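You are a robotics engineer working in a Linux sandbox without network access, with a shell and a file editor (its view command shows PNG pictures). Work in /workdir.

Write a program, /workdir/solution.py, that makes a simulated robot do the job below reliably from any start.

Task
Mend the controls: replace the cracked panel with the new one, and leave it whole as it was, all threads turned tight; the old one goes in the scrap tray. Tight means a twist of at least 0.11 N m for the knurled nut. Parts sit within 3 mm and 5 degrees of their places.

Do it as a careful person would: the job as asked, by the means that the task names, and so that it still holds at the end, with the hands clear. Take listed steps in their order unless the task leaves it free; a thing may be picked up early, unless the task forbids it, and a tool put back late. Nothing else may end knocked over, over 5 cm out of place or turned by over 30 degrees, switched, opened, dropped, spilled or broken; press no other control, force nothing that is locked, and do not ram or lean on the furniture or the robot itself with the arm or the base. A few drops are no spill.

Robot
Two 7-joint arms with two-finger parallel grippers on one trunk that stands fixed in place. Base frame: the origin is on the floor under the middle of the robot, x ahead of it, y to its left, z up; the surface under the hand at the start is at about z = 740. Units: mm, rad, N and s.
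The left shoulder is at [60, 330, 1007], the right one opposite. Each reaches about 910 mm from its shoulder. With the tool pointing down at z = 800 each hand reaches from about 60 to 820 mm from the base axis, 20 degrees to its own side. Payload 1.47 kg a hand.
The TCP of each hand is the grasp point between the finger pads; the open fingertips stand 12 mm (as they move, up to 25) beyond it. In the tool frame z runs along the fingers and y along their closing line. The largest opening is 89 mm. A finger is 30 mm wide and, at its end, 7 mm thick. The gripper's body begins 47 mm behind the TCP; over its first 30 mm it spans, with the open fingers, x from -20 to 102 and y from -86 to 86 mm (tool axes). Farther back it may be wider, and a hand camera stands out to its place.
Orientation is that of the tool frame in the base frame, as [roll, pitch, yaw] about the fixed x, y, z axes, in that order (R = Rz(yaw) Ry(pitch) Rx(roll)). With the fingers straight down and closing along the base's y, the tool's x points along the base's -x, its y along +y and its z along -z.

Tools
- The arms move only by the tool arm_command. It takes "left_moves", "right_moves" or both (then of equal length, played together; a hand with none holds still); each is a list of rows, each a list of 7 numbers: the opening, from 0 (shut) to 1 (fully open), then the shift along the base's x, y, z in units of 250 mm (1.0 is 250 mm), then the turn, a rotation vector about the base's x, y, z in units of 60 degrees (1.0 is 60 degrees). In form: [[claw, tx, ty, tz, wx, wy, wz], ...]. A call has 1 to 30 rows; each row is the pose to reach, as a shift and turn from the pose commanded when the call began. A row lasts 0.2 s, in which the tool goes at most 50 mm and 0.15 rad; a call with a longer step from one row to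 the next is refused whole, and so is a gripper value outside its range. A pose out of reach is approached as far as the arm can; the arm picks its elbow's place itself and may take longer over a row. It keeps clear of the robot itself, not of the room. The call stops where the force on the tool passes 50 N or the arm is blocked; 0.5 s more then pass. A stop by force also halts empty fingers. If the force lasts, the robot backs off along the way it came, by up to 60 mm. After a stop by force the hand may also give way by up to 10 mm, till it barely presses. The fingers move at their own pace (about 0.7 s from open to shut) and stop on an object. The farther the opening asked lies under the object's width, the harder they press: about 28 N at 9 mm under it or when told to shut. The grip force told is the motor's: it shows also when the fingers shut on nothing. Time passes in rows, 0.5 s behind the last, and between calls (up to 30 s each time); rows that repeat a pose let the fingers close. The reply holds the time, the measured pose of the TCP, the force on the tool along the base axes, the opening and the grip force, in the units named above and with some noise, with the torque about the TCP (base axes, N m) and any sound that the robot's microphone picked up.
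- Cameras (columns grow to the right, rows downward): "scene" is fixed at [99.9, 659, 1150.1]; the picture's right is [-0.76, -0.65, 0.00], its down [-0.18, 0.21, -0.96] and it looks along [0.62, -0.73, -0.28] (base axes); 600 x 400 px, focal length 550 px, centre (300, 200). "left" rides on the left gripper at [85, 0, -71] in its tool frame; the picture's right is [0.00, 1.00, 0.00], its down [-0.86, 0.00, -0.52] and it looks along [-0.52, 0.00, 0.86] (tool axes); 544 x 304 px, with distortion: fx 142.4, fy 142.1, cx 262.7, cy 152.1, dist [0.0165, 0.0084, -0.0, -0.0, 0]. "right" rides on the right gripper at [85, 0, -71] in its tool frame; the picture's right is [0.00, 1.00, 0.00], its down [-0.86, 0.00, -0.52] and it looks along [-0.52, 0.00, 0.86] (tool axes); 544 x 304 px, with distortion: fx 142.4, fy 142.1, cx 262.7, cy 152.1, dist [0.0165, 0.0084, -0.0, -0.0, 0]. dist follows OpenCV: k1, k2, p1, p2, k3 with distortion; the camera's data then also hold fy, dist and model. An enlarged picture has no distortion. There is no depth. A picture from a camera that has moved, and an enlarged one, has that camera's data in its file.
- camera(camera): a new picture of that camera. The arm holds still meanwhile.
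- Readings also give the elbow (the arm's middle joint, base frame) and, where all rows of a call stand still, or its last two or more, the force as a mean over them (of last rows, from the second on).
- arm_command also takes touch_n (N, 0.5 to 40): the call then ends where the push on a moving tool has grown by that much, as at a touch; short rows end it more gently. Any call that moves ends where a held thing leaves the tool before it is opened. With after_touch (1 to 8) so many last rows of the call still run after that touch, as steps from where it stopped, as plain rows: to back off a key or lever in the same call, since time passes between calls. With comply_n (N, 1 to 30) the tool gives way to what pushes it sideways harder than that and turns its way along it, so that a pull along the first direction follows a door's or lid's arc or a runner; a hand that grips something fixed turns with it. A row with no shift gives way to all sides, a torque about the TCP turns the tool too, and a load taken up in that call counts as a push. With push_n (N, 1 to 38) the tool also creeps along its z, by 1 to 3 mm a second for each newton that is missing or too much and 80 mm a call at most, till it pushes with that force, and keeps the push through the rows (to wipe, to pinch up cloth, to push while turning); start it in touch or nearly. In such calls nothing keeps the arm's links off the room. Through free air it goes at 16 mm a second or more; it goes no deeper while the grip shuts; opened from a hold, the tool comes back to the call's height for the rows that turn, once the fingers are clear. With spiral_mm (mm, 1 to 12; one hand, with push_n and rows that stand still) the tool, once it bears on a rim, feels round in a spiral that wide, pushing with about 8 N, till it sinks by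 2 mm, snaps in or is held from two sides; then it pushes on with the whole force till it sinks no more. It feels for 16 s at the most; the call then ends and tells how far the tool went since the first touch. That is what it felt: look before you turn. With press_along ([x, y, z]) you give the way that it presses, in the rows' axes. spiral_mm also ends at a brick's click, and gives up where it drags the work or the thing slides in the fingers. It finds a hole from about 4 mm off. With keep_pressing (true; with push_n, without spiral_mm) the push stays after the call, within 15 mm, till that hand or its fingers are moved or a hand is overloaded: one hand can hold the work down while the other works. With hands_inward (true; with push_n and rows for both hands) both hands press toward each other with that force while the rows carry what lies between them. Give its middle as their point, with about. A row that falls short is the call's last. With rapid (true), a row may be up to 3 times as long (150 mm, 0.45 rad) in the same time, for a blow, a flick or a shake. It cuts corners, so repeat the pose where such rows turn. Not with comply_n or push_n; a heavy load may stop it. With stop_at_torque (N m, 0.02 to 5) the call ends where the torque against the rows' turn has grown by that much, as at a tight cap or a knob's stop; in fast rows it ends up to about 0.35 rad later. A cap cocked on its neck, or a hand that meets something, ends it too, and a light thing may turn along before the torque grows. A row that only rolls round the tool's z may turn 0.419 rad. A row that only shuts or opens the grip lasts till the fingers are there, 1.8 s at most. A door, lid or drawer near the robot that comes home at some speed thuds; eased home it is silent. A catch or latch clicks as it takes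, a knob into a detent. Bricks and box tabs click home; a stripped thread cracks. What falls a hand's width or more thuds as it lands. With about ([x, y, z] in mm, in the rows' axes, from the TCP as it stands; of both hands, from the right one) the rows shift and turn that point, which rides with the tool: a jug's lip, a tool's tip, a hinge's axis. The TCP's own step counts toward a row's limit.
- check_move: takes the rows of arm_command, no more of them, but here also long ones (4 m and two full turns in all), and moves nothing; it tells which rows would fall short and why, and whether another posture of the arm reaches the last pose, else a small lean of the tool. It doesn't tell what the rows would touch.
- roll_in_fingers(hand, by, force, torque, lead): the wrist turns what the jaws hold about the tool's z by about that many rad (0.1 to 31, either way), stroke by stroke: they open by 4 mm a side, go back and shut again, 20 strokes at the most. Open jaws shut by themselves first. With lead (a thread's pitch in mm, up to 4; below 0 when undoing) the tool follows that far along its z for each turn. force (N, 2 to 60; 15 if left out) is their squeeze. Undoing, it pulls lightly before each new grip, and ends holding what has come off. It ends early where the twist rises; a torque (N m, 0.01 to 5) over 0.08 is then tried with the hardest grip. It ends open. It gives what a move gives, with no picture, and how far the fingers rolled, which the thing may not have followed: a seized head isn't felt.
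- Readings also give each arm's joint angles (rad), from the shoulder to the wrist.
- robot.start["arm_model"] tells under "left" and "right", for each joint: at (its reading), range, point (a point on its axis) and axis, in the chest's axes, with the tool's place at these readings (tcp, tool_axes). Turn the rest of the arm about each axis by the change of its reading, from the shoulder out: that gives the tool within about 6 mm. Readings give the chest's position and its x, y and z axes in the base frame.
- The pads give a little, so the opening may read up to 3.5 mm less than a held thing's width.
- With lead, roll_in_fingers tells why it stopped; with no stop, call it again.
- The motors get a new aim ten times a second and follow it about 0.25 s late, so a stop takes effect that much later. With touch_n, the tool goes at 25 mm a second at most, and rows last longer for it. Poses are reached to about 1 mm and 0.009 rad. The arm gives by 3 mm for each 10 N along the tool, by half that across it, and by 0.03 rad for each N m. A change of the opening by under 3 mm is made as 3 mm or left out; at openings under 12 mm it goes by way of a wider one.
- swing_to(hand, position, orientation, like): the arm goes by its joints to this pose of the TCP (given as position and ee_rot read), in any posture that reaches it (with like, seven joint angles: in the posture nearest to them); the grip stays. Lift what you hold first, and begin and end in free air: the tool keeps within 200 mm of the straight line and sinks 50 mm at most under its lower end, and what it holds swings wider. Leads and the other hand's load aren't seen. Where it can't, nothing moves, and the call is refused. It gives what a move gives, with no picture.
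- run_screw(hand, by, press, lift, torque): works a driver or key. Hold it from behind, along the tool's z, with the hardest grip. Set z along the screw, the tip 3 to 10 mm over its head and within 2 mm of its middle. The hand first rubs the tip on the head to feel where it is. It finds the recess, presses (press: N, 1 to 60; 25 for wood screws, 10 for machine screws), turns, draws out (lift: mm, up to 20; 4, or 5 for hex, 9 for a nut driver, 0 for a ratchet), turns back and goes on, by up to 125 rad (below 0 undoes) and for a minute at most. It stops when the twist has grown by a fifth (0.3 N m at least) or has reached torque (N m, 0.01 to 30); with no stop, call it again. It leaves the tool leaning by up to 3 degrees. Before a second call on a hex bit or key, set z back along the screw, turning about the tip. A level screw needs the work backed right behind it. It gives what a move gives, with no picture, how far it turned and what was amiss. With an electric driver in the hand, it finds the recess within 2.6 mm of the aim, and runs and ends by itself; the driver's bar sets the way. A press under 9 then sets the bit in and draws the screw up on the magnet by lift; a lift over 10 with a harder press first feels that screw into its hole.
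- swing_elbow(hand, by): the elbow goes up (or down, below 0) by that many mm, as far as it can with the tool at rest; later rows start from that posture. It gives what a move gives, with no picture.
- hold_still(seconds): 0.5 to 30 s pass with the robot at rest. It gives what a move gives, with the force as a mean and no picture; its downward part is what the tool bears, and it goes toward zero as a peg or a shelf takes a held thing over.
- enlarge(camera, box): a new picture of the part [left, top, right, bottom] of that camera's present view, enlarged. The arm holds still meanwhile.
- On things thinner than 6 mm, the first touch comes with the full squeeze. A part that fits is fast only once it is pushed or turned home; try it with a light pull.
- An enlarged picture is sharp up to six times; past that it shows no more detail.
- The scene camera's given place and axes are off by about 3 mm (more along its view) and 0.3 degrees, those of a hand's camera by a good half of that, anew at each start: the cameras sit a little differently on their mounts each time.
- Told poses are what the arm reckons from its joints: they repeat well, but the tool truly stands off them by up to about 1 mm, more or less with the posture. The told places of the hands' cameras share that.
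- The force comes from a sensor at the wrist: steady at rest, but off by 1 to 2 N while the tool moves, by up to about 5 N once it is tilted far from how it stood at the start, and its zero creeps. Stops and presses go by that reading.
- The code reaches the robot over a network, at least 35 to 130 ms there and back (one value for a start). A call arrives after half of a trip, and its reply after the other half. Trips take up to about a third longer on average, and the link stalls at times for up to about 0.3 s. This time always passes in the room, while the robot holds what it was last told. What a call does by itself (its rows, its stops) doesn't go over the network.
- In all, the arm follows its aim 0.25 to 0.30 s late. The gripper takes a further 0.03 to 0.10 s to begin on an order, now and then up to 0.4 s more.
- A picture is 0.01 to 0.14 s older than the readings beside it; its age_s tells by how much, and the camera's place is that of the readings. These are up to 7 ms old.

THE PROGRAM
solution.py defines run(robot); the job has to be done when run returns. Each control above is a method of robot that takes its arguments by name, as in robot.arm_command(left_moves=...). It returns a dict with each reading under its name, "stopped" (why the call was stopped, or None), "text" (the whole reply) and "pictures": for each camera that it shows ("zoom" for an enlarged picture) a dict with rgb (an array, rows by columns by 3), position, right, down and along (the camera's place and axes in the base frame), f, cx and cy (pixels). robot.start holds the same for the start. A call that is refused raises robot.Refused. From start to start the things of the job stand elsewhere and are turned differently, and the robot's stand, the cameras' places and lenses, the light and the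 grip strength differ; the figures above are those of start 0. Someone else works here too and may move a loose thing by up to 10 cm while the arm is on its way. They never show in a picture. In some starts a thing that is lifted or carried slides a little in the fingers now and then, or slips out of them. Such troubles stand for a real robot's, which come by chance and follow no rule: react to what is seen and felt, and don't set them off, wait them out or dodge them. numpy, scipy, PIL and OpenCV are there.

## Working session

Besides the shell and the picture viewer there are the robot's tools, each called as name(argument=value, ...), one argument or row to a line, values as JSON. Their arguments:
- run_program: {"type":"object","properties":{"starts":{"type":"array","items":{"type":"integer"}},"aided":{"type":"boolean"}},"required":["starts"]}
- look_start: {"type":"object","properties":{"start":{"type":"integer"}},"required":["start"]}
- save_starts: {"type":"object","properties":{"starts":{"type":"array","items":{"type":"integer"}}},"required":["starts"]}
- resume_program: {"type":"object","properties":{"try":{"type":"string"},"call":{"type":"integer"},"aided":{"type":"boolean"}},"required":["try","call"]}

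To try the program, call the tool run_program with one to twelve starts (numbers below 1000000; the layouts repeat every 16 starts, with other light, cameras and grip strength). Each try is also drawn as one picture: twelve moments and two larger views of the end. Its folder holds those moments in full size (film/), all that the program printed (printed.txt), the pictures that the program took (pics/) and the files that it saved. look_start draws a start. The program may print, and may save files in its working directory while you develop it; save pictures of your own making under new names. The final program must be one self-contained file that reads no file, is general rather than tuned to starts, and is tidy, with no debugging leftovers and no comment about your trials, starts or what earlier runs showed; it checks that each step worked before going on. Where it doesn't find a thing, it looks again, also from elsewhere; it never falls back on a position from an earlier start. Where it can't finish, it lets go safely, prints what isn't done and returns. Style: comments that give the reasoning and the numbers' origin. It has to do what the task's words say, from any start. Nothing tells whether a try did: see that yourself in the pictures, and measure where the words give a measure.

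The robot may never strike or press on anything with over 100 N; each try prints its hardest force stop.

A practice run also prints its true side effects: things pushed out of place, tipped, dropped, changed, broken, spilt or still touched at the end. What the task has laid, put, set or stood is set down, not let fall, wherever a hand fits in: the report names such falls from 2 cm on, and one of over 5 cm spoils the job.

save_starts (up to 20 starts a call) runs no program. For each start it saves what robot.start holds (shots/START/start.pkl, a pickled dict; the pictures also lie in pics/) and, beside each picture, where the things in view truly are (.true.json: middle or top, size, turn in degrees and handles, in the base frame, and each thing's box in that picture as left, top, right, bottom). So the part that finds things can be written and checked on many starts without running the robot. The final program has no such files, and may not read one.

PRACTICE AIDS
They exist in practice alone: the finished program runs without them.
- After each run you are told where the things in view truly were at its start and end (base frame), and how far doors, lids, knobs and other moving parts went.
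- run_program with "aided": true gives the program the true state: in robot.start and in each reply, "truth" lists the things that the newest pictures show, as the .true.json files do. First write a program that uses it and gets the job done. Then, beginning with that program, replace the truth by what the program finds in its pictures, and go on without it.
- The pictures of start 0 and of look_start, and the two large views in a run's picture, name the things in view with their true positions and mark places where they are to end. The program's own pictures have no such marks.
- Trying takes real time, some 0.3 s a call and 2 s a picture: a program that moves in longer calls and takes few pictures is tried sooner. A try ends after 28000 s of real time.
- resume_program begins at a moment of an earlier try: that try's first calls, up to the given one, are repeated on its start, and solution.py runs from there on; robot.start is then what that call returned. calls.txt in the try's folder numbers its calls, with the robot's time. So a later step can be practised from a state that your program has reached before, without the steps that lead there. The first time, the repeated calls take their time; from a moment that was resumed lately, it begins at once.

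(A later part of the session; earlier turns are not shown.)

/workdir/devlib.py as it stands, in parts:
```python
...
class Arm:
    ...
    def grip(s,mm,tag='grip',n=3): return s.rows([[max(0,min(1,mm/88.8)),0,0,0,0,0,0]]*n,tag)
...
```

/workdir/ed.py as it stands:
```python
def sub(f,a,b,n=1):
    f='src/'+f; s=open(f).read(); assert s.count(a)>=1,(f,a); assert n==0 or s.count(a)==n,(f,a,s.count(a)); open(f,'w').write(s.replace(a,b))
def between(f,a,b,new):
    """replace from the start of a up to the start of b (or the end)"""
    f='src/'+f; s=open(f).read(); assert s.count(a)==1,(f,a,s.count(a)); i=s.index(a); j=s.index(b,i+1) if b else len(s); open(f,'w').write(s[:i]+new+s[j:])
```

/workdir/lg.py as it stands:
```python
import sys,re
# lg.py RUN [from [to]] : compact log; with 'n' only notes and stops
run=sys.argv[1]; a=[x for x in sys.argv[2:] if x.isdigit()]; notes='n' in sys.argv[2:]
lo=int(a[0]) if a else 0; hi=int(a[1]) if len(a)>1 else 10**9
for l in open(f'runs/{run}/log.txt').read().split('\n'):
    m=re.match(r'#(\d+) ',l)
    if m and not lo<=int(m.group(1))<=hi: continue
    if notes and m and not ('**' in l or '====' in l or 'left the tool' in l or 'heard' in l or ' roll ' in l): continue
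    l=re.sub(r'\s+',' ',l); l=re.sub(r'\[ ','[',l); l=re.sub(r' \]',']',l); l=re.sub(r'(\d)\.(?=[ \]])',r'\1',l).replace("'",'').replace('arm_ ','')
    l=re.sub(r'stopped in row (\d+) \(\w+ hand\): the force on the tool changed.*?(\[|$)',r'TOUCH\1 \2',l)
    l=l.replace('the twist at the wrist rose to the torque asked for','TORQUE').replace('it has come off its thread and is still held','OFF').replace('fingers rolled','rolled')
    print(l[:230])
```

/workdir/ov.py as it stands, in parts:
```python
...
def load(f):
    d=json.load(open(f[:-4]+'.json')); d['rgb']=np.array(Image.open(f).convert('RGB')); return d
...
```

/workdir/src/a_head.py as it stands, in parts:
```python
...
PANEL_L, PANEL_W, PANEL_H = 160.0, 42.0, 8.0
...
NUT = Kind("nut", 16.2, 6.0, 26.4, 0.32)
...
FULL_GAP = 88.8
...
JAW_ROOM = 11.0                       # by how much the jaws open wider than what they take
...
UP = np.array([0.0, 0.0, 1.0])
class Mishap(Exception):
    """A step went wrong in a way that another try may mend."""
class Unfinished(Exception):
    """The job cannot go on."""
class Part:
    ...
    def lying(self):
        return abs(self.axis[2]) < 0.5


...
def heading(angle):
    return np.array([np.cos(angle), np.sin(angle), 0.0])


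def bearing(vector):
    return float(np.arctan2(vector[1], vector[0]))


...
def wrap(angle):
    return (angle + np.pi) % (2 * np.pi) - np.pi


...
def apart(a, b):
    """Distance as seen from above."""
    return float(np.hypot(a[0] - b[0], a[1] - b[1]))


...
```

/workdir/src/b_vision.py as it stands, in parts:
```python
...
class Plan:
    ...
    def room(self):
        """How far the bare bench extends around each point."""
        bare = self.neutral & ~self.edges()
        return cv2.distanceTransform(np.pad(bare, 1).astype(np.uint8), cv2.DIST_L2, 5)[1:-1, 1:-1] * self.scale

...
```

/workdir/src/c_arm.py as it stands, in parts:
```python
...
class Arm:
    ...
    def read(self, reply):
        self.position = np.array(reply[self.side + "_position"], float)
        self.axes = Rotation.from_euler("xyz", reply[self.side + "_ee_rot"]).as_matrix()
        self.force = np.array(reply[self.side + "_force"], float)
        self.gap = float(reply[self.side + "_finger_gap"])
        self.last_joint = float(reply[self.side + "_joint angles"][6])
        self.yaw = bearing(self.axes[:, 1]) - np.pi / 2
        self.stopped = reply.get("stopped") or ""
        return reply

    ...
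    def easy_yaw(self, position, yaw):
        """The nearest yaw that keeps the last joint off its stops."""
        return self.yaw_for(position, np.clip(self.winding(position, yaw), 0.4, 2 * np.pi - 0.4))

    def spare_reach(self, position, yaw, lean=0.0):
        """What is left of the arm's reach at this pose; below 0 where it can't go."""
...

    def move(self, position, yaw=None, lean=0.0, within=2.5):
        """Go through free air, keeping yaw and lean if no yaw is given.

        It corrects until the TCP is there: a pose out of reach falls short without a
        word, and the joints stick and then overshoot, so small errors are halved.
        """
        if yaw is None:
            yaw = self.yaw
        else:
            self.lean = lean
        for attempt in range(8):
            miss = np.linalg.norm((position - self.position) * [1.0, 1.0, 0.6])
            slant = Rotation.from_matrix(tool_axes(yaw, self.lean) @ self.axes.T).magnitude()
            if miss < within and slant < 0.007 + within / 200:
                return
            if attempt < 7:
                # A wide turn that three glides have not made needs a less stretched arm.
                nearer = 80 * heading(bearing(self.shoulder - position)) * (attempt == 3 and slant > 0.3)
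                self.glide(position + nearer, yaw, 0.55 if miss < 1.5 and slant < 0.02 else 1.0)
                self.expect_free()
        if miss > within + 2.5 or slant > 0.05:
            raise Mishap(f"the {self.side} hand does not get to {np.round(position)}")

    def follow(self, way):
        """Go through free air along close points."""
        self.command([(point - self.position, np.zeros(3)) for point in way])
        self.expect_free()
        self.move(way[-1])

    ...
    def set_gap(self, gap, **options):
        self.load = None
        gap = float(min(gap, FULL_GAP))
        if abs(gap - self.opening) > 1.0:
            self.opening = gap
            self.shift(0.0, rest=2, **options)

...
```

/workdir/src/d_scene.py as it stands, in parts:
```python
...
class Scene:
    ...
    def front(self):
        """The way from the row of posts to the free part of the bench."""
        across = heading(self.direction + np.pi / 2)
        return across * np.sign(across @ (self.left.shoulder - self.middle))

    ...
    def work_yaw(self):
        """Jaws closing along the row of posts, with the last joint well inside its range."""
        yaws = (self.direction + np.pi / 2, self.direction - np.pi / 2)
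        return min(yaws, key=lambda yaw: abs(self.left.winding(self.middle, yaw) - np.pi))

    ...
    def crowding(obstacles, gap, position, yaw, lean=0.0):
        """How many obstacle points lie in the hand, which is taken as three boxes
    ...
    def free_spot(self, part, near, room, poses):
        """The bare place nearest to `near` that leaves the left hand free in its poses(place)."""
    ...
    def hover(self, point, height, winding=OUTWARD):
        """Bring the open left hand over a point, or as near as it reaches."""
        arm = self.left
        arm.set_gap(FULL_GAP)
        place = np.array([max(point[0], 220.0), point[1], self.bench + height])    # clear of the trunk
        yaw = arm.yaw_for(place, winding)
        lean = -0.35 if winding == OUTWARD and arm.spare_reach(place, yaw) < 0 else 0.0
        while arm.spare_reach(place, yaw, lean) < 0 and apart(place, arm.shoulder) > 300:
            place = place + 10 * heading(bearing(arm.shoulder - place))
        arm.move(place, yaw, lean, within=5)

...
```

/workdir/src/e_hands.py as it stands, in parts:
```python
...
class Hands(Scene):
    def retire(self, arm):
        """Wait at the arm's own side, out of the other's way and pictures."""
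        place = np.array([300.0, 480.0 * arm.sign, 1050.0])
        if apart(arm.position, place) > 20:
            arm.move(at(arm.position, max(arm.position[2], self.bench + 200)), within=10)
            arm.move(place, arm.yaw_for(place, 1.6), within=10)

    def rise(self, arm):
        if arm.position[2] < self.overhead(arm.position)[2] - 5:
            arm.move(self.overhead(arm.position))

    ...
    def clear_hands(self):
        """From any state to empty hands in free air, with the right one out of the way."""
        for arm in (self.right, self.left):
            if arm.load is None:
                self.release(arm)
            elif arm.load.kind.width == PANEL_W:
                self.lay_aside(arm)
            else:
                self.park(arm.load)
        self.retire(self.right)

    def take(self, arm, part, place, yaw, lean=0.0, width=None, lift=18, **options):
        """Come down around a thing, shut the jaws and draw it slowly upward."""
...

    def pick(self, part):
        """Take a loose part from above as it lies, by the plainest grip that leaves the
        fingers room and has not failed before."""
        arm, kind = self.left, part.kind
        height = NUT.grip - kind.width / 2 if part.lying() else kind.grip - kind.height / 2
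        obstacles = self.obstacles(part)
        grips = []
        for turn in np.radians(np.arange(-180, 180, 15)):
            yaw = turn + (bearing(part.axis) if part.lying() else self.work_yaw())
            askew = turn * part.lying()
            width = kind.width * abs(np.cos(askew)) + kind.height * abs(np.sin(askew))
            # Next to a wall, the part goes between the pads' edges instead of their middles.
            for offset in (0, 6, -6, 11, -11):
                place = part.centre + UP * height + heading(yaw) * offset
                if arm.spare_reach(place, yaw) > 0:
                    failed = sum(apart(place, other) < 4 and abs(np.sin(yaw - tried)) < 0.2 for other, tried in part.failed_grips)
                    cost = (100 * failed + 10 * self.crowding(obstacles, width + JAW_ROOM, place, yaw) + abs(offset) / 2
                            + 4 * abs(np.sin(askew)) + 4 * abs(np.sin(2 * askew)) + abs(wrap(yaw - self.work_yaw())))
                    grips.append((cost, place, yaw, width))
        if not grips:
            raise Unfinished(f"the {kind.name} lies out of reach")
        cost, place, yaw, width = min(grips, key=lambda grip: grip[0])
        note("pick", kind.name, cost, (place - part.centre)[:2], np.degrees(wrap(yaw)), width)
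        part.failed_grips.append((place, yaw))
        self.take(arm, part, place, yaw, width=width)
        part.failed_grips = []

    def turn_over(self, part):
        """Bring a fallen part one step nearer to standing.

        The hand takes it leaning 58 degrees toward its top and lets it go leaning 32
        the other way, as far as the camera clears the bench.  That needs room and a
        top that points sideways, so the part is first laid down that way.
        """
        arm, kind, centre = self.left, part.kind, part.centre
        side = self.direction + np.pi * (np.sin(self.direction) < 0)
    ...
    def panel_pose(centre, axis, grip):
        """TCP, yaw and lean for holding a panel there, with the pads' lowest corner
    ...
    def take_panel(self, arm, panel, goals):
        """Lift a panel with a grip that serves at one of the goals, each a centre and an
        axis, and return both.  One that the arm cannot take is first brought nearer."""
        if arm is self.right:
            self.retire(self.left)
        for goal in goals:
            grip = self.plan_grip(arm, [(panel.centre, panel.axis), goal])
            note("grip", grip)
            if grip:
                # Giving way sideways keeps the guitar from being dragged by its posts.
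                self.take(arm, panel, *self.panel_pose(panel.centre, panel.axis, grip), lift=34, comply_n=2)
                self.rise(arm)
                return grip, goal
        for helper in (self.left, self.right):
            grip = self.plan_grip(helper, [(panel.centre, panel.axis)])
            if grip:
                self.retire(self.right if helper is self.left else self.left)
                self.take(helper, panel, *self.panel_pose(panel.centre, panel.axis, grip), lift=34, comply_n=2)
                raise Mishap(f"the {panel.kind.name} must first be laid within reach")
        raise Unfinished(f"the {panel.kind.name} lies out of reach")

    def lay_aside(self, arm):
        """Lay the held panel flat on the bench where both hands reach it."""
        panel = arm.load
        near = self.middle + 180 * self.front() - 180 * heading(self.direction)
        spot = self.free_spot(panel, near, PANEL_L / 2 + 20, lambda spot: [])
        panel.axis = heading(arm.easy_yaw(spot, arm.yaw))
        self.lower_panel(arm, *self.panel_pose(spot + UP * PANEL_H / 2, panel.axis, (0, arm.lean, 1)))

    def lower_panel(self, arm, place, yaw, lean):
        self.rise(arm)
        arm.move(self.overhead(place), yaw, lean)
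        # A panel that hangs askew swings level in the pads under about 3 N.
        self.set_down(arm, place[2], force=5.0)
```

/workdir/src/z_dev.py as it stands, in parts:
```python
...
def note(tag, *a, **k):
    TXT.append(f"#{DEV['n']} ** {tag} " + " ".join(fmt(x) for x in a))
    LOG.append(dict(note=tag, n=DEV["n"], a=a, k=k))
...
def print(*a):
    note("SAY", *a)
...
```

```bash
cd /workdir && for s in 3 4 7 9; do echo "=== $s"; python lgd.py 020_start$s 90 1400 | grep -v "mapped\|stands\|pick [a-z ]* 0.000" | cut -c1-160 | grep -B3 -A1 "SAY\|LOST" | head -40; done; python lg.py 020_start0 685 700 | cut -c1-220
```

```text
=== 3
#144 examine knob [539.2 45.8 749.4] [0 0 1] 0.748 off[-0.8 -1.1 0.5] tilt0 yaw-5 [0.757 0.739 0.737] 0.725
#144 pick knob 0.262 [0 0] -156.95 22.80
#160 RECOVERED knob off[-1.2 -1.3 -0.2] tilt0 yaw-20
#167 SAY the jaws did not get the nut.
#185 examine nut [383.2 28.1 743.5] [0 0 1] 0.621 off[-0.8 -0.8 0.5] tilt0 yaw-100 [0.625 0.616 0.460] 0.542 (tiles 3, false  n=0)
--
#415 DROPPED nut [496.75 71.27 842.47]
#441 examine nut [604.2 31.8 743.7] [0 0 1] 0.580 off[-1.7 -1.2 0.8] tilt180 yaw-150 [0.615 0.546 0.294] 0.621 (tiles 5, false .17 n=1)
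#441 pick nut 26.55 [-4.11 -10.2] -111.95 16.20
#445 SAY the fingers met something on their way to the nut
#459 examine nut [604.3 32.0 743.4] [0 0 1] 0.587 off[-1.6 -0.9 0.5] tilt180 yaw-150 [0.615 0.559 0.290] 0.612
--
#672 examine knob [363.5 139.7 749.2] [0 0 1] 0.776 notruth [0.789 0.763 0.759] 0.743
#687 RECOVERED knob notruth
#704 DROPPED nut [517.44 75.35 840.23]
#725 SAY the left hand does not get to [584 -126 890] (tiles 3, false  n=0)
#746 SAY the left hand does not get to [584 -125 890] (tiles 3, false  n=0)
#767 SAY the left hand does not get to [584 -125 890] (tiles 3, false  n=0)
#788 SAY the left hand does not get to [584 -125 890] (tiles 3, false  n=0)
#809 SAY the left hand does not get to [585 -125 890] (tiles 3, false  n=0)
=== 4
#238 examine switch tip [433.7 108.9 745.9] [0 1 0] 0.762 off[0.8 -0.1 -0.1] tilt88 yaw178 [0.777 0.747 0.744] 0.693
#264 examine switch tip [434.5 108.0 750.7] [0 0 1] 0.788 off[0.5 -0.9 0.8] tilt0 yaw103 [0.796 0.779 0.768] 0.713
#278 729.0 l 9 [0 0 18] p=[434.2 108 786.1] yaw=-172.0 t=[-3 10] f=[0.6 -1.1 0.5] gap=0.0 stopped in row 9 (left hand): the held thing left the tool; the comman
#278 SAY the switch tip slipped out of the fingers
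#292 examine switch tip [437.6 107.9 750.4] [0 0 1] 0.787 off[0.6 -0.1 0.4] tilt0 yaw109 [0.791 0.782 0.771] 0.706
--
#721 examine switch tip [428.7 118.3 751.3] [0 0 1] 0.789 notruth [0.793 0.785 0.769] 0.717
#736 RECOVERED switch tip notruth
#750 DROPPED knob [525.06 70.82 843.79]
#775 SAY the left hand does not get to [623 -84 890] (tiles 5, false  n=0)
#800 SAY the left hand does not get to [622 -84 890] (tiles 5, false  n=0)
#825 SAY the left hand does not get to [622 -84 890] (tiles 5, false  n=0)
#850 SAY the left hand does not get to [622 -84 890] (tiles 5, false  n=0)
#875 SAY the left hand does not get to [622 -85 890] (tiles 5, false  n=0)
=== 7
#123 DROPPED nut [521.98 24.99 840.13]
#155 SAY the nut lies out of reach (tiles 8, false .33 .15 n=2)
#156 LOST nut off[4.8 -9.6 -16.2] tilt90 yaw20
#171 DROPPED switch tip [432.89 131.69 843.96]
--
#282 examine knob [488.8 27.5 749.1] [0 0 1] 0.787 off[-0.2 -0.4 0.1] tilt0 yaw-65 [0.788 0.785 0.781] 0.768
#296 RECOVERED knob off[-0.7 -0.6 -0] tilt0 yaw-65
#307 780.8 l 8 [0 0 70.98] p=[427.3 149.2 828.7] yaw=-171.7 t=[2 5] f=[-0.6 0.3 0] gap=0.0 stopped in row 4 (left hand): the held thing left the tool; the comma
#307 SAY the switch tip slipped out of the fingers.
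#321 examine switch tip [378.8 148.8 745.6] [0.9 -0.1 0] 0.732 off[0.8 -1.1 -0.3] tilt88 yaw86 [0.743 0.721 0.704] 0.694
#321 pick switch tip 0.318 [0 0] 170.00 12.40
#354 examine switch tip [378.5 57.7 746.1] [-0.1 0.9 0] 0.736 off[-0.5 -0.2 0.1] tilt90 yaw-171 [0.748 0.725 0.716] 0.687
#384 examine switch tip [379.0 56.2 750.8] [0 0 1] 0.758 off[0.1 -0.7 0.8] tilt0 yaw-111 [0.761 0.754 0.724] 0.688
#388 SAY the fingers met something on their way to the switch tip.
#402 examine switch tip [379.3 56.4 750.6] [0 0 1] 0.754 off[0.3 -0.6 0.7] tilt0 yaw-111 [0.758 0.750 0.748] 0.703
=== 9
#406 examine switch tip [385.5 70.0 745.8] [0 1 0] 0.733 off[1.5 0.1 -0.2] tilt88 yaw0 [0.740 0.727 0.710] 0.691
#432 examine switch tip [387.9 69.7 750.2] [0 0 1] 0.763 off[1.9 -0.3 0.2] tilt0 yaw12 [0.764 0.762 0.748] 0.697
#453 RECOVERED switch tip off[1 0.1 0.5] tilt0 yaw12
#461 SAY the jaws did not get the knob.
#477 examine knob [378.7 10.8 749.2] [0 0 1] 0.781 off[1.8 -0.1 0.2] tilt0 yaw-32 [0.783 0.780 0.774] 0.762 (tiles 2, false  n=0)
--
#590 examine knob [382.6 55.2 748.7] [0 0 1] 0.778 off[1.6 -0.8 -0.3] tilt0 yaw72 [0.784 0.771 0.764] 0.750
#607 RECOVERED knob off[0.5 0.2 -0] tilt0 yaw73
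#627 DROPPED nut [499.75 25.52 840.19]
#644 SAY the left hand does not get to [533 -98 890]
#661 SAY the left hand does not get to [533 -98 890]
#678 SAY the left hand does not get to [533 -98 890]
#685 camera {camera: left}
#685 ** mapped 2672 1100
#686 1550.1 l 25 [-69 -58.01 -62.06] p=[511.1 38 917.8] yaw=25.8 t=[2 -5] f=[-1.3 0.2 0.1] gap=88.8 
#687 1551.9 l 6 [-9.51 -7.82 -8.02] p=[501.7 29.8 910.2] yaw=3.0 t=[2 2] f=[-1.3 0.4 -0.1] gap=88.8 
#688 enlarge {camera: left, box: [184, 84, 342, 172]}
#688 ** tile nut [501.59 30.18] [[0.440 [457 24 748]] [0.420 [514 13 748]] [0.210 [525 10 748]]] 3
#689 1555.2 l 6 [17.14 113.41 -20.42] p=[519 143.7 889.2] yaw=14.9 t=[1 -3] f=[-1.3 -0.1 0] gap=88.8 
#690 enlarge {camera: left, box: [129, 76, 220, 127]}
#691 1557.3 l 7 [-69.82 -133.33 0.58] p=[448.9 10.4 889.9] yaw=-1.9 t=[-2 8] f=[-1.2 0.3 0.2] gap=88.8 
#692 enlarge {camera: left, box: [219, 137, 310, 188]}
#693 1558.8 l 7 [80.49 -126.78 -0.12] p=[512.2 -88.3 889.9] yaw=-5.2 t=[0 2] f=[-1.7 -0.2 0.2] gap=88.8 [left hand out of reach, approached as far as the arm can: row 4 (row 4: joint 1 at its end (1 is at the shoulder); 
#694 1559.6 l 4 [17.19 -28.08 -0.12] p=[512.5 -88 889.9] yaw=-5.2 t=[2 -1] f=[-1.2 -0.1 0] gap=88.8 [left hand out of reach, approached as far as the arm can: row 1 (row 1: joint 1 at its end (1 is at the shoulder); shor
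#695 1560.4 l 4 [16.89 -28.38 -0.12] p=[512.5 -88 889.9] yaw=-5.2 t=[2 -1] f=[-1.3 -0.2 -0.1] gap=88.8 [left hand out of reach, approached as far as the arm can: row 1 (row 1: joint 1 at its end (1 is at the shoulder); s
#696 1561.2 l 4 [16.89 -28.38 -0.12] p=[512.5 -88 889.9] yaw=-5.2 t=[2 -1] f=[-1.2 -0.1 -0.1] gap=88.8 [left hand out of reach, approached as far as the arm can: row 1 (row 1: joint 1 at its end (1 is at the shoulder); s
#697 1562.1 l 4 [16.89 -28.38 -0.12] p=[512.5 -88 889.9] yaw=-5.2 t=[2 -1] f=[-1.2 -0.2 -0.1] gap=88.8 [left hand out of reach, approached as far as the arm can: row 1 (row 1: joint 1 at its end (1 is at the shoulder); s
#698 1563.0 l 4 [16.89 -28.38 -0.12] p=[512.5 -88 889.9] yaw=-5.2 t=[2 -1] f=[-1.2 -0.1 -0.1] gap=88.8 [left hand out of reach, approached as far as the arm can: row 1 (row 1: joint 1 at its end (1 is at the shoulder); s
#699 1563.8 l 4 [16.89 -28.38 -0.12] p=[512.5 -88 889.9] yaw=-5.2 t=[2 -1] f=[-1.3 -0.1 -0.1] gap=88.8 [left hand out of reach, approached as far as the arm can: row 1 (row 1: joint 1 at its end (1 is at the shoulder); s
#699 ** SAY the left hand does not get to [529 -116 890]
#700 1569.4 l 25 [56.96 155.28 76.05] p=[570.1 67.1 966] yaw=160.4 t=[4 2] f=[-1.4 0.1 -0.1] gap=88.8 
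```

```bash
cd /workdir && python - <<'E'
import pickle,numpy as np
np.set_printoptions(precision=3,suppress=True,linewidth=200)
s=pickle.load(open('shots/0/start.pkl','rb'))
m=s['arm_model']
print(m.keys())
for side in ('left','right'):
    print(side, m[side].keys() if isinstance(m[side],dict) else type(m[side]))
    print(m[side])
E
python - <<'E'
import pickle,numpy as np,glob
np.set_printoptions(precision=2,suppress=True,linewidth=200)
L=pickle.load(open('/workdir/runs/020_start0/log.pkl','rb'))['log'] if glob.glob('/workdir/runs/020_start0/log.pkl') else None
print(L is None, glob.glob('/workdir/runs/020_start0/*'))
E
cat ov.py | head -60; cat lg.py
```

```text
dict_keys(['left', 'right'])
left dict_keys(['at', 'range', 'point', 'axis', 'slides', 'tcp', 'tool_axes'])
{'at': [0.68103, -0.27489, -0.2412, 1.99264, -0.06528, 1.41686, -2.68187], 'range': [[-3.05433, 3.05433], [-2.02458, 2.05949], [-3.05433, 3.05433], [-0.05236, 3.15905], [-3.05433, 3.05433], [-1.65806, 3.10669], [-3.05433, 3.05433]], 'point': [[60.0, 330.0, 0.0], [60.0, 330.0, 0.0], [-1.8, 380.1, 282.0], [44.2, 358.9, 295.8], [360.6, 208.4, 319.6], [360.6, 208.4, 319.6], [428.7, 174.7, 222.6]], 'axis': [[0.0, 0.0, -1.0], [0.6296, 0.7769, 0.0], [0.2108, -0.1709, -0.9625], [0.4328, 0.8992, -0.0648], [-0.886, 0.4375, 0.1537], [0.4427, 0.8967, -0.0004], [0.0005, 0.0002, 1.0]], 'slides': [False, False, False, False, False, False, False], 'tcp': [428.6, 174.7, 72.8], 'tool_axes': [[-1.0, -0.001, 0.0005], [-0.001, 1.0, -0.0002], [-0.0005, -0.0002, -1.0]]}
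right dict_keys(['at', 'range', 'point', 'axis', 'slides', 'tcp', 'tool_axes'])
{'at': [1.47602, -0.44122, -0.87197, 2.04151, -0.33877, 1.40377, -2.43002], 'range': [[-3.05433, 3.05433], [-2.02458, 2.05949], [-3.05433, 3.05433], [-0.05236, 3.15905], [-3.05433, 3.05433], [-1.65806, 3.10669], [-3.05433, 3.05433]], 'point': [[60.0, -330.0, 0.0], [60.0, -330.0, 0.0], [48.2, -454.6, 264.9], [91.1, -428.0, 279.4], [372.7, -218.8, 294.9], [372.7, -218.8, 294.9], [430.4, -169.2, 198.0]], 'axis': [[0.0, 0.0, 1.0], [-0.9955, 0.0947, 0.0], [-0.0404, -0.4252, 0.9042], [-0.5749, 0.75, 0.327], [0.7467, 0.6444, -0.1651], [-0.6535, 0.757, -0.0009], [0.0015, 0.0001, -1.0]], 'slides': [False, False, False, False, False, False, False], 'tcp': [430.6, -169.2, 48.2], 'tool_axes': [[-1.0, -0.0006, -0.0015], [-0.0006, 1.0, 0.0001], [0.0015, 0.0001, -1.0]]}
False ['/workdir/runs/020_start0/log.txt', '/workdir/runs/020_start0/film', '/workdir/runs/020_start0/calls.txt', '/workdir/runs/020_start0/solution.py', '/workdir/runs/020_start0/printed.txt', '/workdir/runs/020_start0/pics', '/workdir/runs/020_start0/log.pkl', '/workdir/runs/020_start0/film.png']
import json,glob,pickle,sys
from PIL import Image
exec(''.join(open(f).read() for f in ['src/a_head.py','src/b_vision.py','src/bb_outline.py']))
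np.set_printoptions(precision=2,suppress=True,linewidth=200)
def load(f):
    d=json.load(open(f[:-4]+'.json')); d['rgb']=np.array(Image.open(f).convert('RGB')); return d
class Run:
    def __init__(s,name):
        s.name=name; d=pickle.load(open(f'runs/{name}/log.pkl','rb')); s.log=d['log']; s.snaps=d['snaps']
        s.state=pickle.loads(list(s.snaps.values())[-1][1])
        s.calls=[e for e in s.log if e.get('call') in('camera','enlarge')]
        fs=[f for f in sorted(glob.glob(f'runs/{name}/pics/*.png'),key=lambda f:int(f.split('/')[-1].split('_')[0])) if not f.split('/')[-1].startswith('000')]
        s.files={e['n']:f for e,f in zip(s.calls,fs)}; s.side={e['n']:e['side'] for e in s.calls}
    def view(s,n,mount=None):
        a=s.state[1 if s.side[n]!='right' else 2]
        return View(load(s.files[n]),a['mount'] if mount is None else mount,a['grey'])
    def notes(s,tag): return [e for e in s.log if e.get('note')==tag]
    def truth(s,n): return [e for e in s.log if e.get('call') and e['n']==n][0]['reply'].get('truth',[])
_match=match; DRAW=[]
def match(view,outline,guess,slides,hinge=np.zeros(3),coarse=False):
    f=_match(view,outline,guess,slides,hinge,coarse); p,an,sc,_=f; DRAW.append((view,view.project(placed(outline,p,hinge/(np.linalg.norm(hinge)+1e-9)*an)[:,:3]))); return f
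KINDS={k.name:k for k in (KNOB,TIP,NUT)}
def pose(R,n,side='left'):
    r=[e for e in R.log if e.get('call') and e['n']<=n and side+'_position' in e['reply']][-1]['reply']
    return np.array(r[side+'_position']),Rotation.from_euler('xyz',r[side+'_ee_rot']).as_matrix()
def nearest(R,n,name,p):
    T=[t for t in R.truth(n) if name in t['name'] and 'centre' in t]
    return min(T,key=lambda t:np.linalg.norm(t['centre']-p)) if T else None
def draw(view,scale=2):
    im=cv2.resize(view.picture['rgb'],None,fx=scale,fy=scale,interpolation=cv2.INTER_CUBIC)
    for v,uv in DRAW:
        if v is view:
            for u in uv: cv2.circle(im,tuple(int(round(x)) for x in (u+.5)*scale-.5),1,(255,0,255),-1)
    return im
def sheet(ims,n,out='tmp/a.png'):
    h=max(i.shape[0] for i in ims); w=max(i.shape[1] for i in ims); M=np.zeros((h*((len(ims)+n-1)//n),w*n,3),np.uint8)
    for k,i in enumerate(ims): M[k//n*h:k//n*h+i.shape[0],k%n*w:k%n*w+i.shape[1]]=i
    Image.fromarray(M).save(out)
import sys,re
# lg.py RUN [from [to]] : compact log; with 'n' only notes and stops
run=sys.argv[1]; a=[x for x in sys.argv[2:] if x.isdigit()]; notes='n' in sys.argv[2:]
lo=int(a[0]) if a else 0; hi=int(a[1]) if len(a)>1 else 10**9
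for l in open(f'runs/{run}/log.txt').read().split('\n'):
    m=re.match(r'#(\d+) ',l)
    if m and not lo<=int(m.group(1))<=hi: continue
    if notes and m and not ('**' in l or '====' in l or 'left the tool' in l or 'heard' in l or ' roll ' in l): continue
    l=re.sub(r'\s+',' ',l); l=re.sub(r'\[ ','[',l); l=re.sub(r' \]',']',l); l=re.sub(r'(\d)\.(?=[ \]])',r'\1',l).replace("'",'').replace('arm_ ','')
    l=re.sub(r'stopped in row (\d+) \(\w+ hand\): the force on the tool changed.*?(\[|$)',r'TOUCH\1 \2',l)
    l=l.replace('the twist at the wrist rose to the torque asked for','TORQUE').replace('it has come off its thread and is still held','OFF').replace('fingers rolled','rolled')
    print(l[:230])
```

```bash
cd /workdir && grep -h -o "approached as far as the arm can: row [0-9]* (row [0-9]*: [^;]*;" runs/0{16,18,19,20}_*/log.txt | sed 's/.*(row [0-9]*: //' | sort | uniq -c | sort -rn | head; python - <<'E'
import pickle,numpy as np,glob
np.set_printoptions(precision=2,suppress=True,linewidth=200)
L=pickle.load(open('/workdir/runs/020_start0/log.pkl','rb'))['log']
for e in L:
    if e.get('call')=='arm_command' and (e['n']<40 and e['n']%3==0 or 680<=e['n']<=700 or e['n']%40==0):
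        r=e['reply']; print(e['n'],np.array(r['left_position']).round(),np.array(r['left_joint angles']),np.array(r['left_elbow']).round())
E
```

```text
    294 joint 1 at its end (1 is at the shoulder);
     42 the arm is stretched;
      7 joint 1, 7 at its end (1 is at the shoulder);
6 [ 409.   74. 1000.] [ 0.76 -0.14 -0.12  2.1  -0.02  1.19 -2.48] [  72.  327. 1304.]
9 [444.  79. 777.] [ 0.71  0.29 -0.13  2.29  0.07  0.56  0.66] [ 166.  247. 1272.]
12 [444.  79. 857.] [ 0.71  0.12 -0.13  2.24  0.02  0.79  0.69] [ 130.  279. 1292.]
18 [583.  71. 850.] [ 0.56  0.5  -0.13  1.71  0.08  0.93 -0.99] [ 221.  236. 1239.]
24 [582.  72. 850.] [ 1.    0.6  -0.66  1.7   0.43  0.99  1.88] [ 195.  179. 1226.]
33 [552. -86. 889.] [ 0.61  0.68  0.13  1.31 -0.09  1.16 -2.44] [ 239.  196. 1203.]
40 [587.  42. 857.] [ 0.94  0.62 -0.56  1.6   0.36  1.03  0.43] [ 204.  179. 1219.]
80 [572. 151. 824.] [ 0.91  0.5  -0.63  1.91  0.39  0.85  0.22] [ 194.  208. 1243.]
120 [440. 154. 768.] [ 0.5   0.22 -0.07  2.44  0.02  0.48  0.56] [ 162.  278. 1282.]
160 [378.  60. 857.] [ 0.64 -0.01  0.07  2.4  -0.    0.75  2.43] [  98.  297. 1300.]
200 [382.  58. 857.] [ 1.03  0.01 -0.33  2.38 -0.    0.76  0.85] [ 101.  295. 1300.]
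240 [569. 136. 890.] [ 0.4   0.32 -0.04  1.85  0.01  0.96 -2.5 ] [ 192.  276. 1268.]
280 [379.  85. 767.] [ 1.99 -1.32 -1.79  2.7   1.03 -0.27 -2.63] [ 224.  571. 1069.]
320 [409. -21. 769.] [ 2.89 -0.83 -2.02  2.06 -0.99  0.93  1.58] [ 297.  342. 1187.]
360 [507.  92. 773.] [ 2.47 -1.69 -1.47  1.98 -1.64  1.71  1.12] [320. 471. 977.]
400 [384.  50. 857.] [ 2.44 -1.22 -1.43  2.25 -1.2   1.46  0.23] [ 301.  467. 1115.]
440 [452.  22. 768.] [ 2.65 -1.18 -1.77  2.02 -1.29  1.24  1.58] [ 327.  415. 1109.]
480 [379.  60. 798.] [ 2.42 -1.08 -1.62  2.33 -1.23  1.2   1.67] [ 289.  462. 1144.]
560 [380.  58. 769.] [ 2.5  -0.94 -1.78  2.33 -1.19  1.01  1.65] [ 285.  435. 1172.]
600 [507.  77. 857.] [ 2.5  -0.94 -1.71  1.95 -1.    1.24  1.25] [ 284.  431. 1175.]
640 [378.  60. 857.] [ 2.38 -1.16 -1.43  2.29 -1.17  1.41  0.13] [ 288.  474. 1132.]
680 [488.  28. 860.] [ 2.64 -0.74 -1.71  2.22 -1.58  1.17  1.97] [ 264.  383. 1217.]
682 [488.  27. 890.] [ 2.62 -0.98 -1.63  1.87 -1.01  1.36  1.4 ] [ 298.  408. 1168.]
683 [488.  27. 890.] [ 2.62 -0.98 -1.63  1.87 -1.01  1.36  1.4 ] [ 298.  408. 1168.]
684 [580.  96. 980.] [ 2.61 -0.94 -1.61  1.51 -0.94  1.58  1.15] [ 291.  405. 1179.]
686 [511.  38. 918.] [ 2.64 -1.27 -1.4   1.75 -1.24  1.67 -1.4 ] [ 328.  418. 1102.]
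687 [502.  30. 910.] [ 2.66 -1.31 -1.39  1.77 -1.28  1.7  -1.76] [ 333.  414. 1092.]
689 [519. 144. 889.] [ 2.33 -1.37 -1.36  1.96 -1.3   1.68 -1.7 ] [ 294.  500. 1076.]
691 [449.  10. 890.] [ 2.66 -1.33 -1.38  1.92 -1.28  1.67 -1.7 ] [ 335.  415. 1085.]
693 [512. -88. 890.] [ 3.06 -1.22 -1.62  1.41 -1.22  1.58 -1.91] [ 339.  299. 1105.]
694 [512. -88. 890.] [ 3.06 -1.22 -1.62  1.41 -1.22  1.58 -1.91] [ 339.  300. 1105.]
695 [512. -88. 890.] [ 3.06 -1.22 -1.62  1.41 -1.22  1.58 -1.91] [ 339.  300. 1105.]
696 [512. -88. 890.] [ 3.06 -1.22 -1.62  1.41 -1.22  1.58 -1.91] [ 339.  300. 1105.]
697 [512. -88. 890.] [ 3.06 -1.22 -1.62  1.41 -1.22  1.58 -1.91] [ 339.  300. 1105.]
698 [512. -88. 890.] [ 3.06 -1.22 -1.62  1.41 -1.22  1.58 -1.91] [ 339.  300. 1105.]
699 [512. -88. 890.] [ 3.06 -1.22 -1.62  1.41 -1.22  1.58 -1.91] [ 339.  300. 1105.]
700 [570.  67. 966.] [ 2.68 -0.84 -1.74  1.54 -0.83  1.46  0.63] [ 283.  383. 1197.]
720 [511.  38. 918.] [ 2.63 -1.18 -1.46  1.76 -1.17  1.6  -1.42] [ 319.  416. 1125.]
800 [455.  24. 857.] [ 2.61 -1.31 -1.48  1.97 -1.29  1.56 -1.81] [ 329.  428. 1089.]
880 [575. -93. 890.] [ 3.06 -1.32 -1.54  1.41 -1.56  1.56 -1.84] [ 347.  301. 1081.]
920 [579. 122. 890.] [ 2.53 -1.45 -1.34  1.69 -1.42  1.78 -1.77] [ 326.  454. 1054.]
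960 [424. 149. 857.] [ 2.1  -1.1  -1.43  2.33 -1.13  1.36  1.42] [ 235.  527. 1146.]
1000 [580.  96. 980.] [ 2.6  -0.96 -1.59  1.51 -0.95  1.59  1.16] [ 293.  408. 1174.]
```

```bash
cd /workdir && python lg.py 020_start7 384 389 | cut -c1-230; python lgd.py 020_start7 400 1400 | grep -v "mapped\|stands\|pick [a-z ]* 0.000" | cut -c1-160 | head -30; echo; python lgd.py 020_start3 441 560 | grep -v "mapped" | cut -c1-160 | head; echo;  python lgd.py 020_start4 880 1400 | grep -v "mapped" | cut -c1-160 | head -20;  python lgd.py 020_start9 700 1400 | grep -v "mapped" | cut -c1-160 | head -20
```

```text
#384 enlarge {camera: left, box: [305, 80, 396, 130]}
#384 ** examine switch tip [380.38 56.11 747.98] [379.07 56.26 750.81] [0 0 1] 0.758 off[0.1 -0.7 0.8] tilt0 yaw-111 [0.761 0.754 0.724] 0.688
#384 ** pick switch tip 0.000 [0 0] -171.81 12.40
#385 935.2 l 25 [-3.12 105.98 -26.83] p=[379.6 32.9 862.8] yaw=150.5 t=[-2 1] f=[-0.8 0.5 0.4] gap=88.7 
#386 937.4 l 8 [-0.53 23.36 -5.82] p=[379.2 55.2 857] yaw=-171.9 t=[-4 -2] f=[-0.6 0.3 0.4] gap=88.7 
#387 939.3 l 3 [0 0 0] p=[379.2 55.3 857] yaw=-171.9 t=[-2 -2] f=[-0.3 0.5 0.4] gap=23.5 
#388 943.6 l 17 [-0 -0 -80.69] {touch_n: 5.0} p=[379.8 56.4 778.9] yaw=-171.9 t=[-2 -2] f=[-0.7 0.8 1.1] gap=23.5 TOUCH17 
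#388 ** SAY Once more, as the fingers met something on their way to the switch tip.
#389 945.0 l 3 [0 0 0] p=[379.1 55.3 779] yaw=-171.9 t=[-2 -2] f=[-0.8 0.6 0.4] gap=35.7 
#402 examine switch tip [379.3 56.4 750.6] [0 0 1] 0.754 off[0.3 -0.6 0.7] tilt0 yaw-111 [0.758 0.750 0.748] 0.703
#402 pick switch tip 0.262 [0 0] 173.19 12.40
#416 DROPPED switch tip [513.49 132.67 847.66]
#430 examine switch tip [443.8 171.3 746.2] [0.6 -0.7 0] 0.744 off[-0.1 -0.7 0.2] tilt90 yaw-140 [0.751 0.736 0.714] 0.645 (tiles 2, false  n=0)
#430 pick switch tip 1.02 [0 0] 130.00 12.40
#461 examine switch tip [377.4 63.0 750.6] [0 0 1] 0.762 off[-0.5 0 0.6] tilt0 yaw30 [0.762 0.762 0.751] 0.704
#477 RECOVERED switch tip off[-0 -0.4 0.5] tilt0 yaw31
#492 DROPPED knob [467.57 21.65 842.77]
#506 examine knob [392.3 15.9 751.3] [-1 -0.0 0] 0.737 off[-0.7 -1.1 0.3] tilt88 yaw-83 [0.768 0.707 0.513] 0.721 (tiles 2, false  n=0)
#506 pick knob 0.056 [0 0] -175.00 22.80
#534 examine knob [376.8 57.9 750.6] [-0.1 0.9 0] 0.742 off[-0.2 -0.1 -0.3] tilt88 yaw-172 [0.756 0.728 0.576] 0.580
#566 examine knob [376.0 58.8 748.4] [0 0 1] 0.786 off[0.1 -0.1 -0.5] tilt0 yaw172 [0.787 0.784 0.782] 0.753
#580 RECOVERED knob off[0.1 -0.8 -0] tilt0 yaw171

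#441 examine nut [604.2 31.8 743.7] [0 0 1] 0.580 off[-1.7 -1.2 0.8] tilt180 yaw-150 [0.615 0.546 0.294] 0.621
#441 pick nut 26.55 [-4.11 -10.2] -111.95 16.20
#445 SAY the fingers met something on their way to the nut
#459 examine nut [604.3 32.0 743.4] [0 0 1] 0.587 off[-1.6 -0.9 0.5] tilt180 yaw-150 [0.615 0.559 0.290] 0.612
#459 pick nut 106.81 [-1.33 -10.92] -96.95 16.20
#476 stands nut [10.55 0.53] 0.435 notruth
#476 RECOVERED nut notruth
#478 stands switch tip [-0.21 0.39] 0.755 notruth
#478 pick switch tip 0.000 [0 0] -171.95 12.40
#496 DROPPED switch tip [484.15 187.69 843.83]

#900 SAY the left hand does not get to [622 -84 890] (tiles 5, false  n=0)
#901 LOST knob notruth
#904 stands nut [0 0.14] 0.467 notruth
#904 pick nut 2.36 [0 0] 52.89 16.20
#918 DROPPED nut [525.83 63.42 843.61]
#943 SAY the left hand does not get to [625 -53 890] (tiles 5, false  n=0)
#968 SAY the left hand does not get to [625 -54 890] (tiles 5, false  n=0)
#993 SAY the left hand does not get to [625 -54 890] (tiles 5, false  n=0)
#1018 SAY the left hand does not get to [625 -54 890] (tiles 5, false  n=0)
#712 SAY the left hand does not get to [533 -98 890]
#729 SAY the left hand does not get to [533 -98 890]
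#730 LOST nut off[-15.3 -5.5 97.2] tilt180 yaw-127
#733 pick switch tip 0.000 [0 0] -171.67 12.40
#744 DROPPED switch tip [476.5 128.1 846.26]
#765 SAY the left hand does not get to [532 -100 890] (tiles 3, false  n=0)
#786 SAY the left hand does not get to [532 -96 890] (tiles 3, false  n=0)
#807 SAY the left hand does not get to [532 -100 890] (tiles 3, false  n=0)
#828 SAY the left hand does not get to [533 -96 890] (tiles 3, false  n=0)
#849 SAY the left hand does not get to [532 -100 890] (tiles 3, false  n=0)
```

```bash
cd /workdir && cat ed.py && cat build.py && python - <<'E'
from ed import *
sub('c_arm.py','''        self.last_joint = float(reply[self.side + "_joint angles"][6])
''','''        self.last_joint = float(reply[self.side + "_joint angles"][6])
        self.elbow = np.array(reply[self.side + "_elbow"], float)
''')
sub('c_arm.py','''    def follow(self, way):''','''    def raise_elbow(self):
        """A steep lean swings the elbow out to the side, where it stays and costs reach."""
        sideways = heading(bearing(self.position - self.shoulder) + np.pi / 2)
        if abs((self.elbow - self.shoulder) @ sideways) > 120:
            self.read(self.robot.swing_elbow(hand=self.side, by=300))

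    def follow(self, way):''')
sub('c_arm.py','def move(self, position, yaw=None, lean=0.0, within=2.5):','def move(self, position, yaw=None, lean=0.0, within=2.5, short=2.5):')
sub('c_arm.py','if miss > within + 2.5 or slant > 0.05:','if miss > within + short or slant > short / 50:')
sub('c_arm.py','''        It corrects until the TCP is there: a pose out of reach falls short without a
        word, and the joints stick and then overshoot, so small errors are halved.
''','''        It corrects until the TCP is `within` that many mm, and at last puts up with
        `short` more.  The joints stick and then overshoot, so small errors are halved.
''')
sub('d_scene.py','''        arm.set_gap(FULL_GAP)
        place = np.array([max''','''        arm.set_gap(FULL_GAP)
        arm.raise_elbow()
        place = np.array([max''')
sub('d_scene.py','arm.move(place, yaw, lean, within=5)','arm.move(place, yaw, lean, within=5, short=100)')
sub('e_hands.py','''            elif arm.load.kind.width == PANEL_W:
                self.lay_aside(arm)''','''            elif arm is self.right or arm.load in (self.old_panel, self.new_panel):
                self.lay_aside(arm)''')
between('e_hands.py','    def pick(self, part):','    def turn_over(self, part):','''    def grips(self, arm, part):
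        """The ways to take a loose part from above as it lies, each with a cost: best is
        the plainest one that leaves the fingers room and has not failed before."""
        kind, obstacles = part.kind, self.obstacles(part)
        height = NUT.grip - kind.width / 2 if part.lying() else kind.grip - kind.height / 2
        for turn in np.radians(np.arange(-180, 180, 15)):
            yaw = turn + (bearing(part.axis) if part.lying() else self.work_yaw())
            askew = turn * part.lying()
            width = kind.width * abs(np.cos(askew)) + kind.height * abs(np.sin(askew))
            # Next to a wall, the part goes between the pads' edges instead of their middles.
            for offset in (0, 6, -6, 11, -11):
                place = part.centre + UP * height + heading(yaw) * offset
                if arm.spare_reach(place, yaw) > 0:
                    failed = sum(apart(place, other) < 4 and abs(np.sin(yaw - tried)) < 0.2
                                 for other, tried in part.failed_grips)
                    crowded = self.crowding(obstacles, width + JAW_ROOM, place, yaw)
                    awkward = abs(offset) / 2 + 4 * abs(np.sin(askew)) + 4 * abs(np.sin(2 * askew))
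                    yield 100 * failed + 10 * crowded + awkward + abs(wrap(yaw - self.work_yaw())), place, yaw, width

    def pick(self, part):
        """Take a loose part with the left hand; beyond its reach, the right one helps."""
        grips = [(cost + 150 * (arm is self.right), arm, *grip)
                 for arm in (self.left, self.right) for cost, *grip in self.grips(arm, part)]
        if not grips:
            raise Unfinished(f"the {part.kind.name} lies out of reach")
        cost, arm, place, yaw, width = min(grips, key=lambda grip: grip[0])
        note("pick", part.kind.name, arm.side, cost, (place - part.centre)[:2], np.degrees(wrap(yaw)), width)
        part.failed_grips.append((place, yaw))
        self.make_way(arm)
        self.take(arm, part, place, yaw, width=width)
        part.failed_grips = []
        if arm is self.right:
            raise Mishap(f"the {part.kind.name} must first be laid within reach")

''')
sub('e_hands.py','''    def rise(self, arm):''','''    def make_way(self, arm):
        self.retire(self.left if arm is self.right else self.right)

    def rise(self, arm):''')
sub('e_hands.py','''        if arm is self.right:
            self.retire(self.left)
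        for goal in goals:''','''        self.make_way(arm)
        for goal in goals:''')
sub('e_hands.py','self.retire(self.right if helper is self.left else self.left)','self.make_way(helper)')
sub('e_hands.py','''        """Lay the held panel flat on the bench where both hands reach it."""
        panel = arm.load
        near = self.middle + 180 * self.front() - 180 * heading(self.direction)
        spot = self.free_spot(panel, near, PANEL_L / 2 + 20, lambda spot: [])
        panel.axis = heading(arm.easy_yaw(spot, arm.yaw))
        self.lower_panel(arm, *self.panel_pose(spot + UP * PANEL_H / 2, panel.axis, (0, arm.lean, 1)))
''','''        """Lay the load on the bench where both hands reach it and a panel has room."""
        load = arm.load
        near = self.middle + 180 * self.front() - 180 * heading(self.direction)
        spot = self.free_spot(load, near, PANEL_L / 2 + 20, lambda spot: [])
        load.axis = heading(arm.easy_yaw(spot, arm.yaw))
        self.lower_panel(arm, *self.panel_pose(spot + UP * PANEL_H / 2, load.axis, (0, arm.lean, 1)))
''')
E
grep -n "def between" -A8 ed.py; python build.py dev && python chk.py
```

```text
def sub(f,a,b,n=1):
    f='src/'+f; s=open(f).read(); assert s.count(a)>=1,(f,a); assert n==0 or s.count(a)==n,(f,a,s.count(a)); open(f,'w').write(s.replace(a,b))
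def between(f,a,b,new):
    """replace from the start of a up to the start of b (or the end)"""
    f='src/'+f; s=open(f).read(); assert s.count(a)==1,(f,a,s.count(a)); i=s.index(a); j=s.index(b,i+1) if b else len(s); open(f,'w').write(s[:i]+new+s[j:])
import sys,glob,pickle,base64,re
# build.py final | dev [stop=STEP] [resume=RUN:STEP]
src=''.join(open(f).read() for f in sorted(glob.glob('src/[a-y]*_*.py')))
opt=dict(a.split('=',1) for a in sys.argv[2:])
if sys.argv[1]=='final':
    src=''.join(l for l in src.splitlines(True) if not l.lstrip().startswith('note('))
else:
    res=None
    if 'resume' in opt:
        run,step=opt['resume'].split(':'); step=int(step)
        n,blob=pickle.load(open(glob.glob(f'runs/{run}/**/log.pkl',recursive=True)[0],'rb'))['snaps'][step]
        res=(step,n,base64.b64encode(blob).decode()); print('resume call',n)
    src+=open('src/z_dev.py').read()+f'\nSTOP={int(opt.get("stop",99))!r}\nRESUME={res!r}\n'
    if 'extra' in opt: src+=open(opt['extra']).read()
open('solution.py','w').write(src); compile(src,'s','exec'); print(len(src.splitlines()),'lines')
3:def between(f,a,b,new):
4-    """replace from the start of a up to the start of b (or the end)"""
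5-    f='src/'+f; s=open(f).read(); assert s.count(a)==1,(f,a,s.count(a)); i=s.index(a); j=s.index(b,i+1) if b else len(s); open(f,'w').write(s[:i]+new+s[j:])
1477 lines
undefined []
unused top ['run', 'time']
unknown attrs []
long lines [796, 828, 835, 883, 909, 911, 1413, 1417, 1419, 1420, 1456]
```

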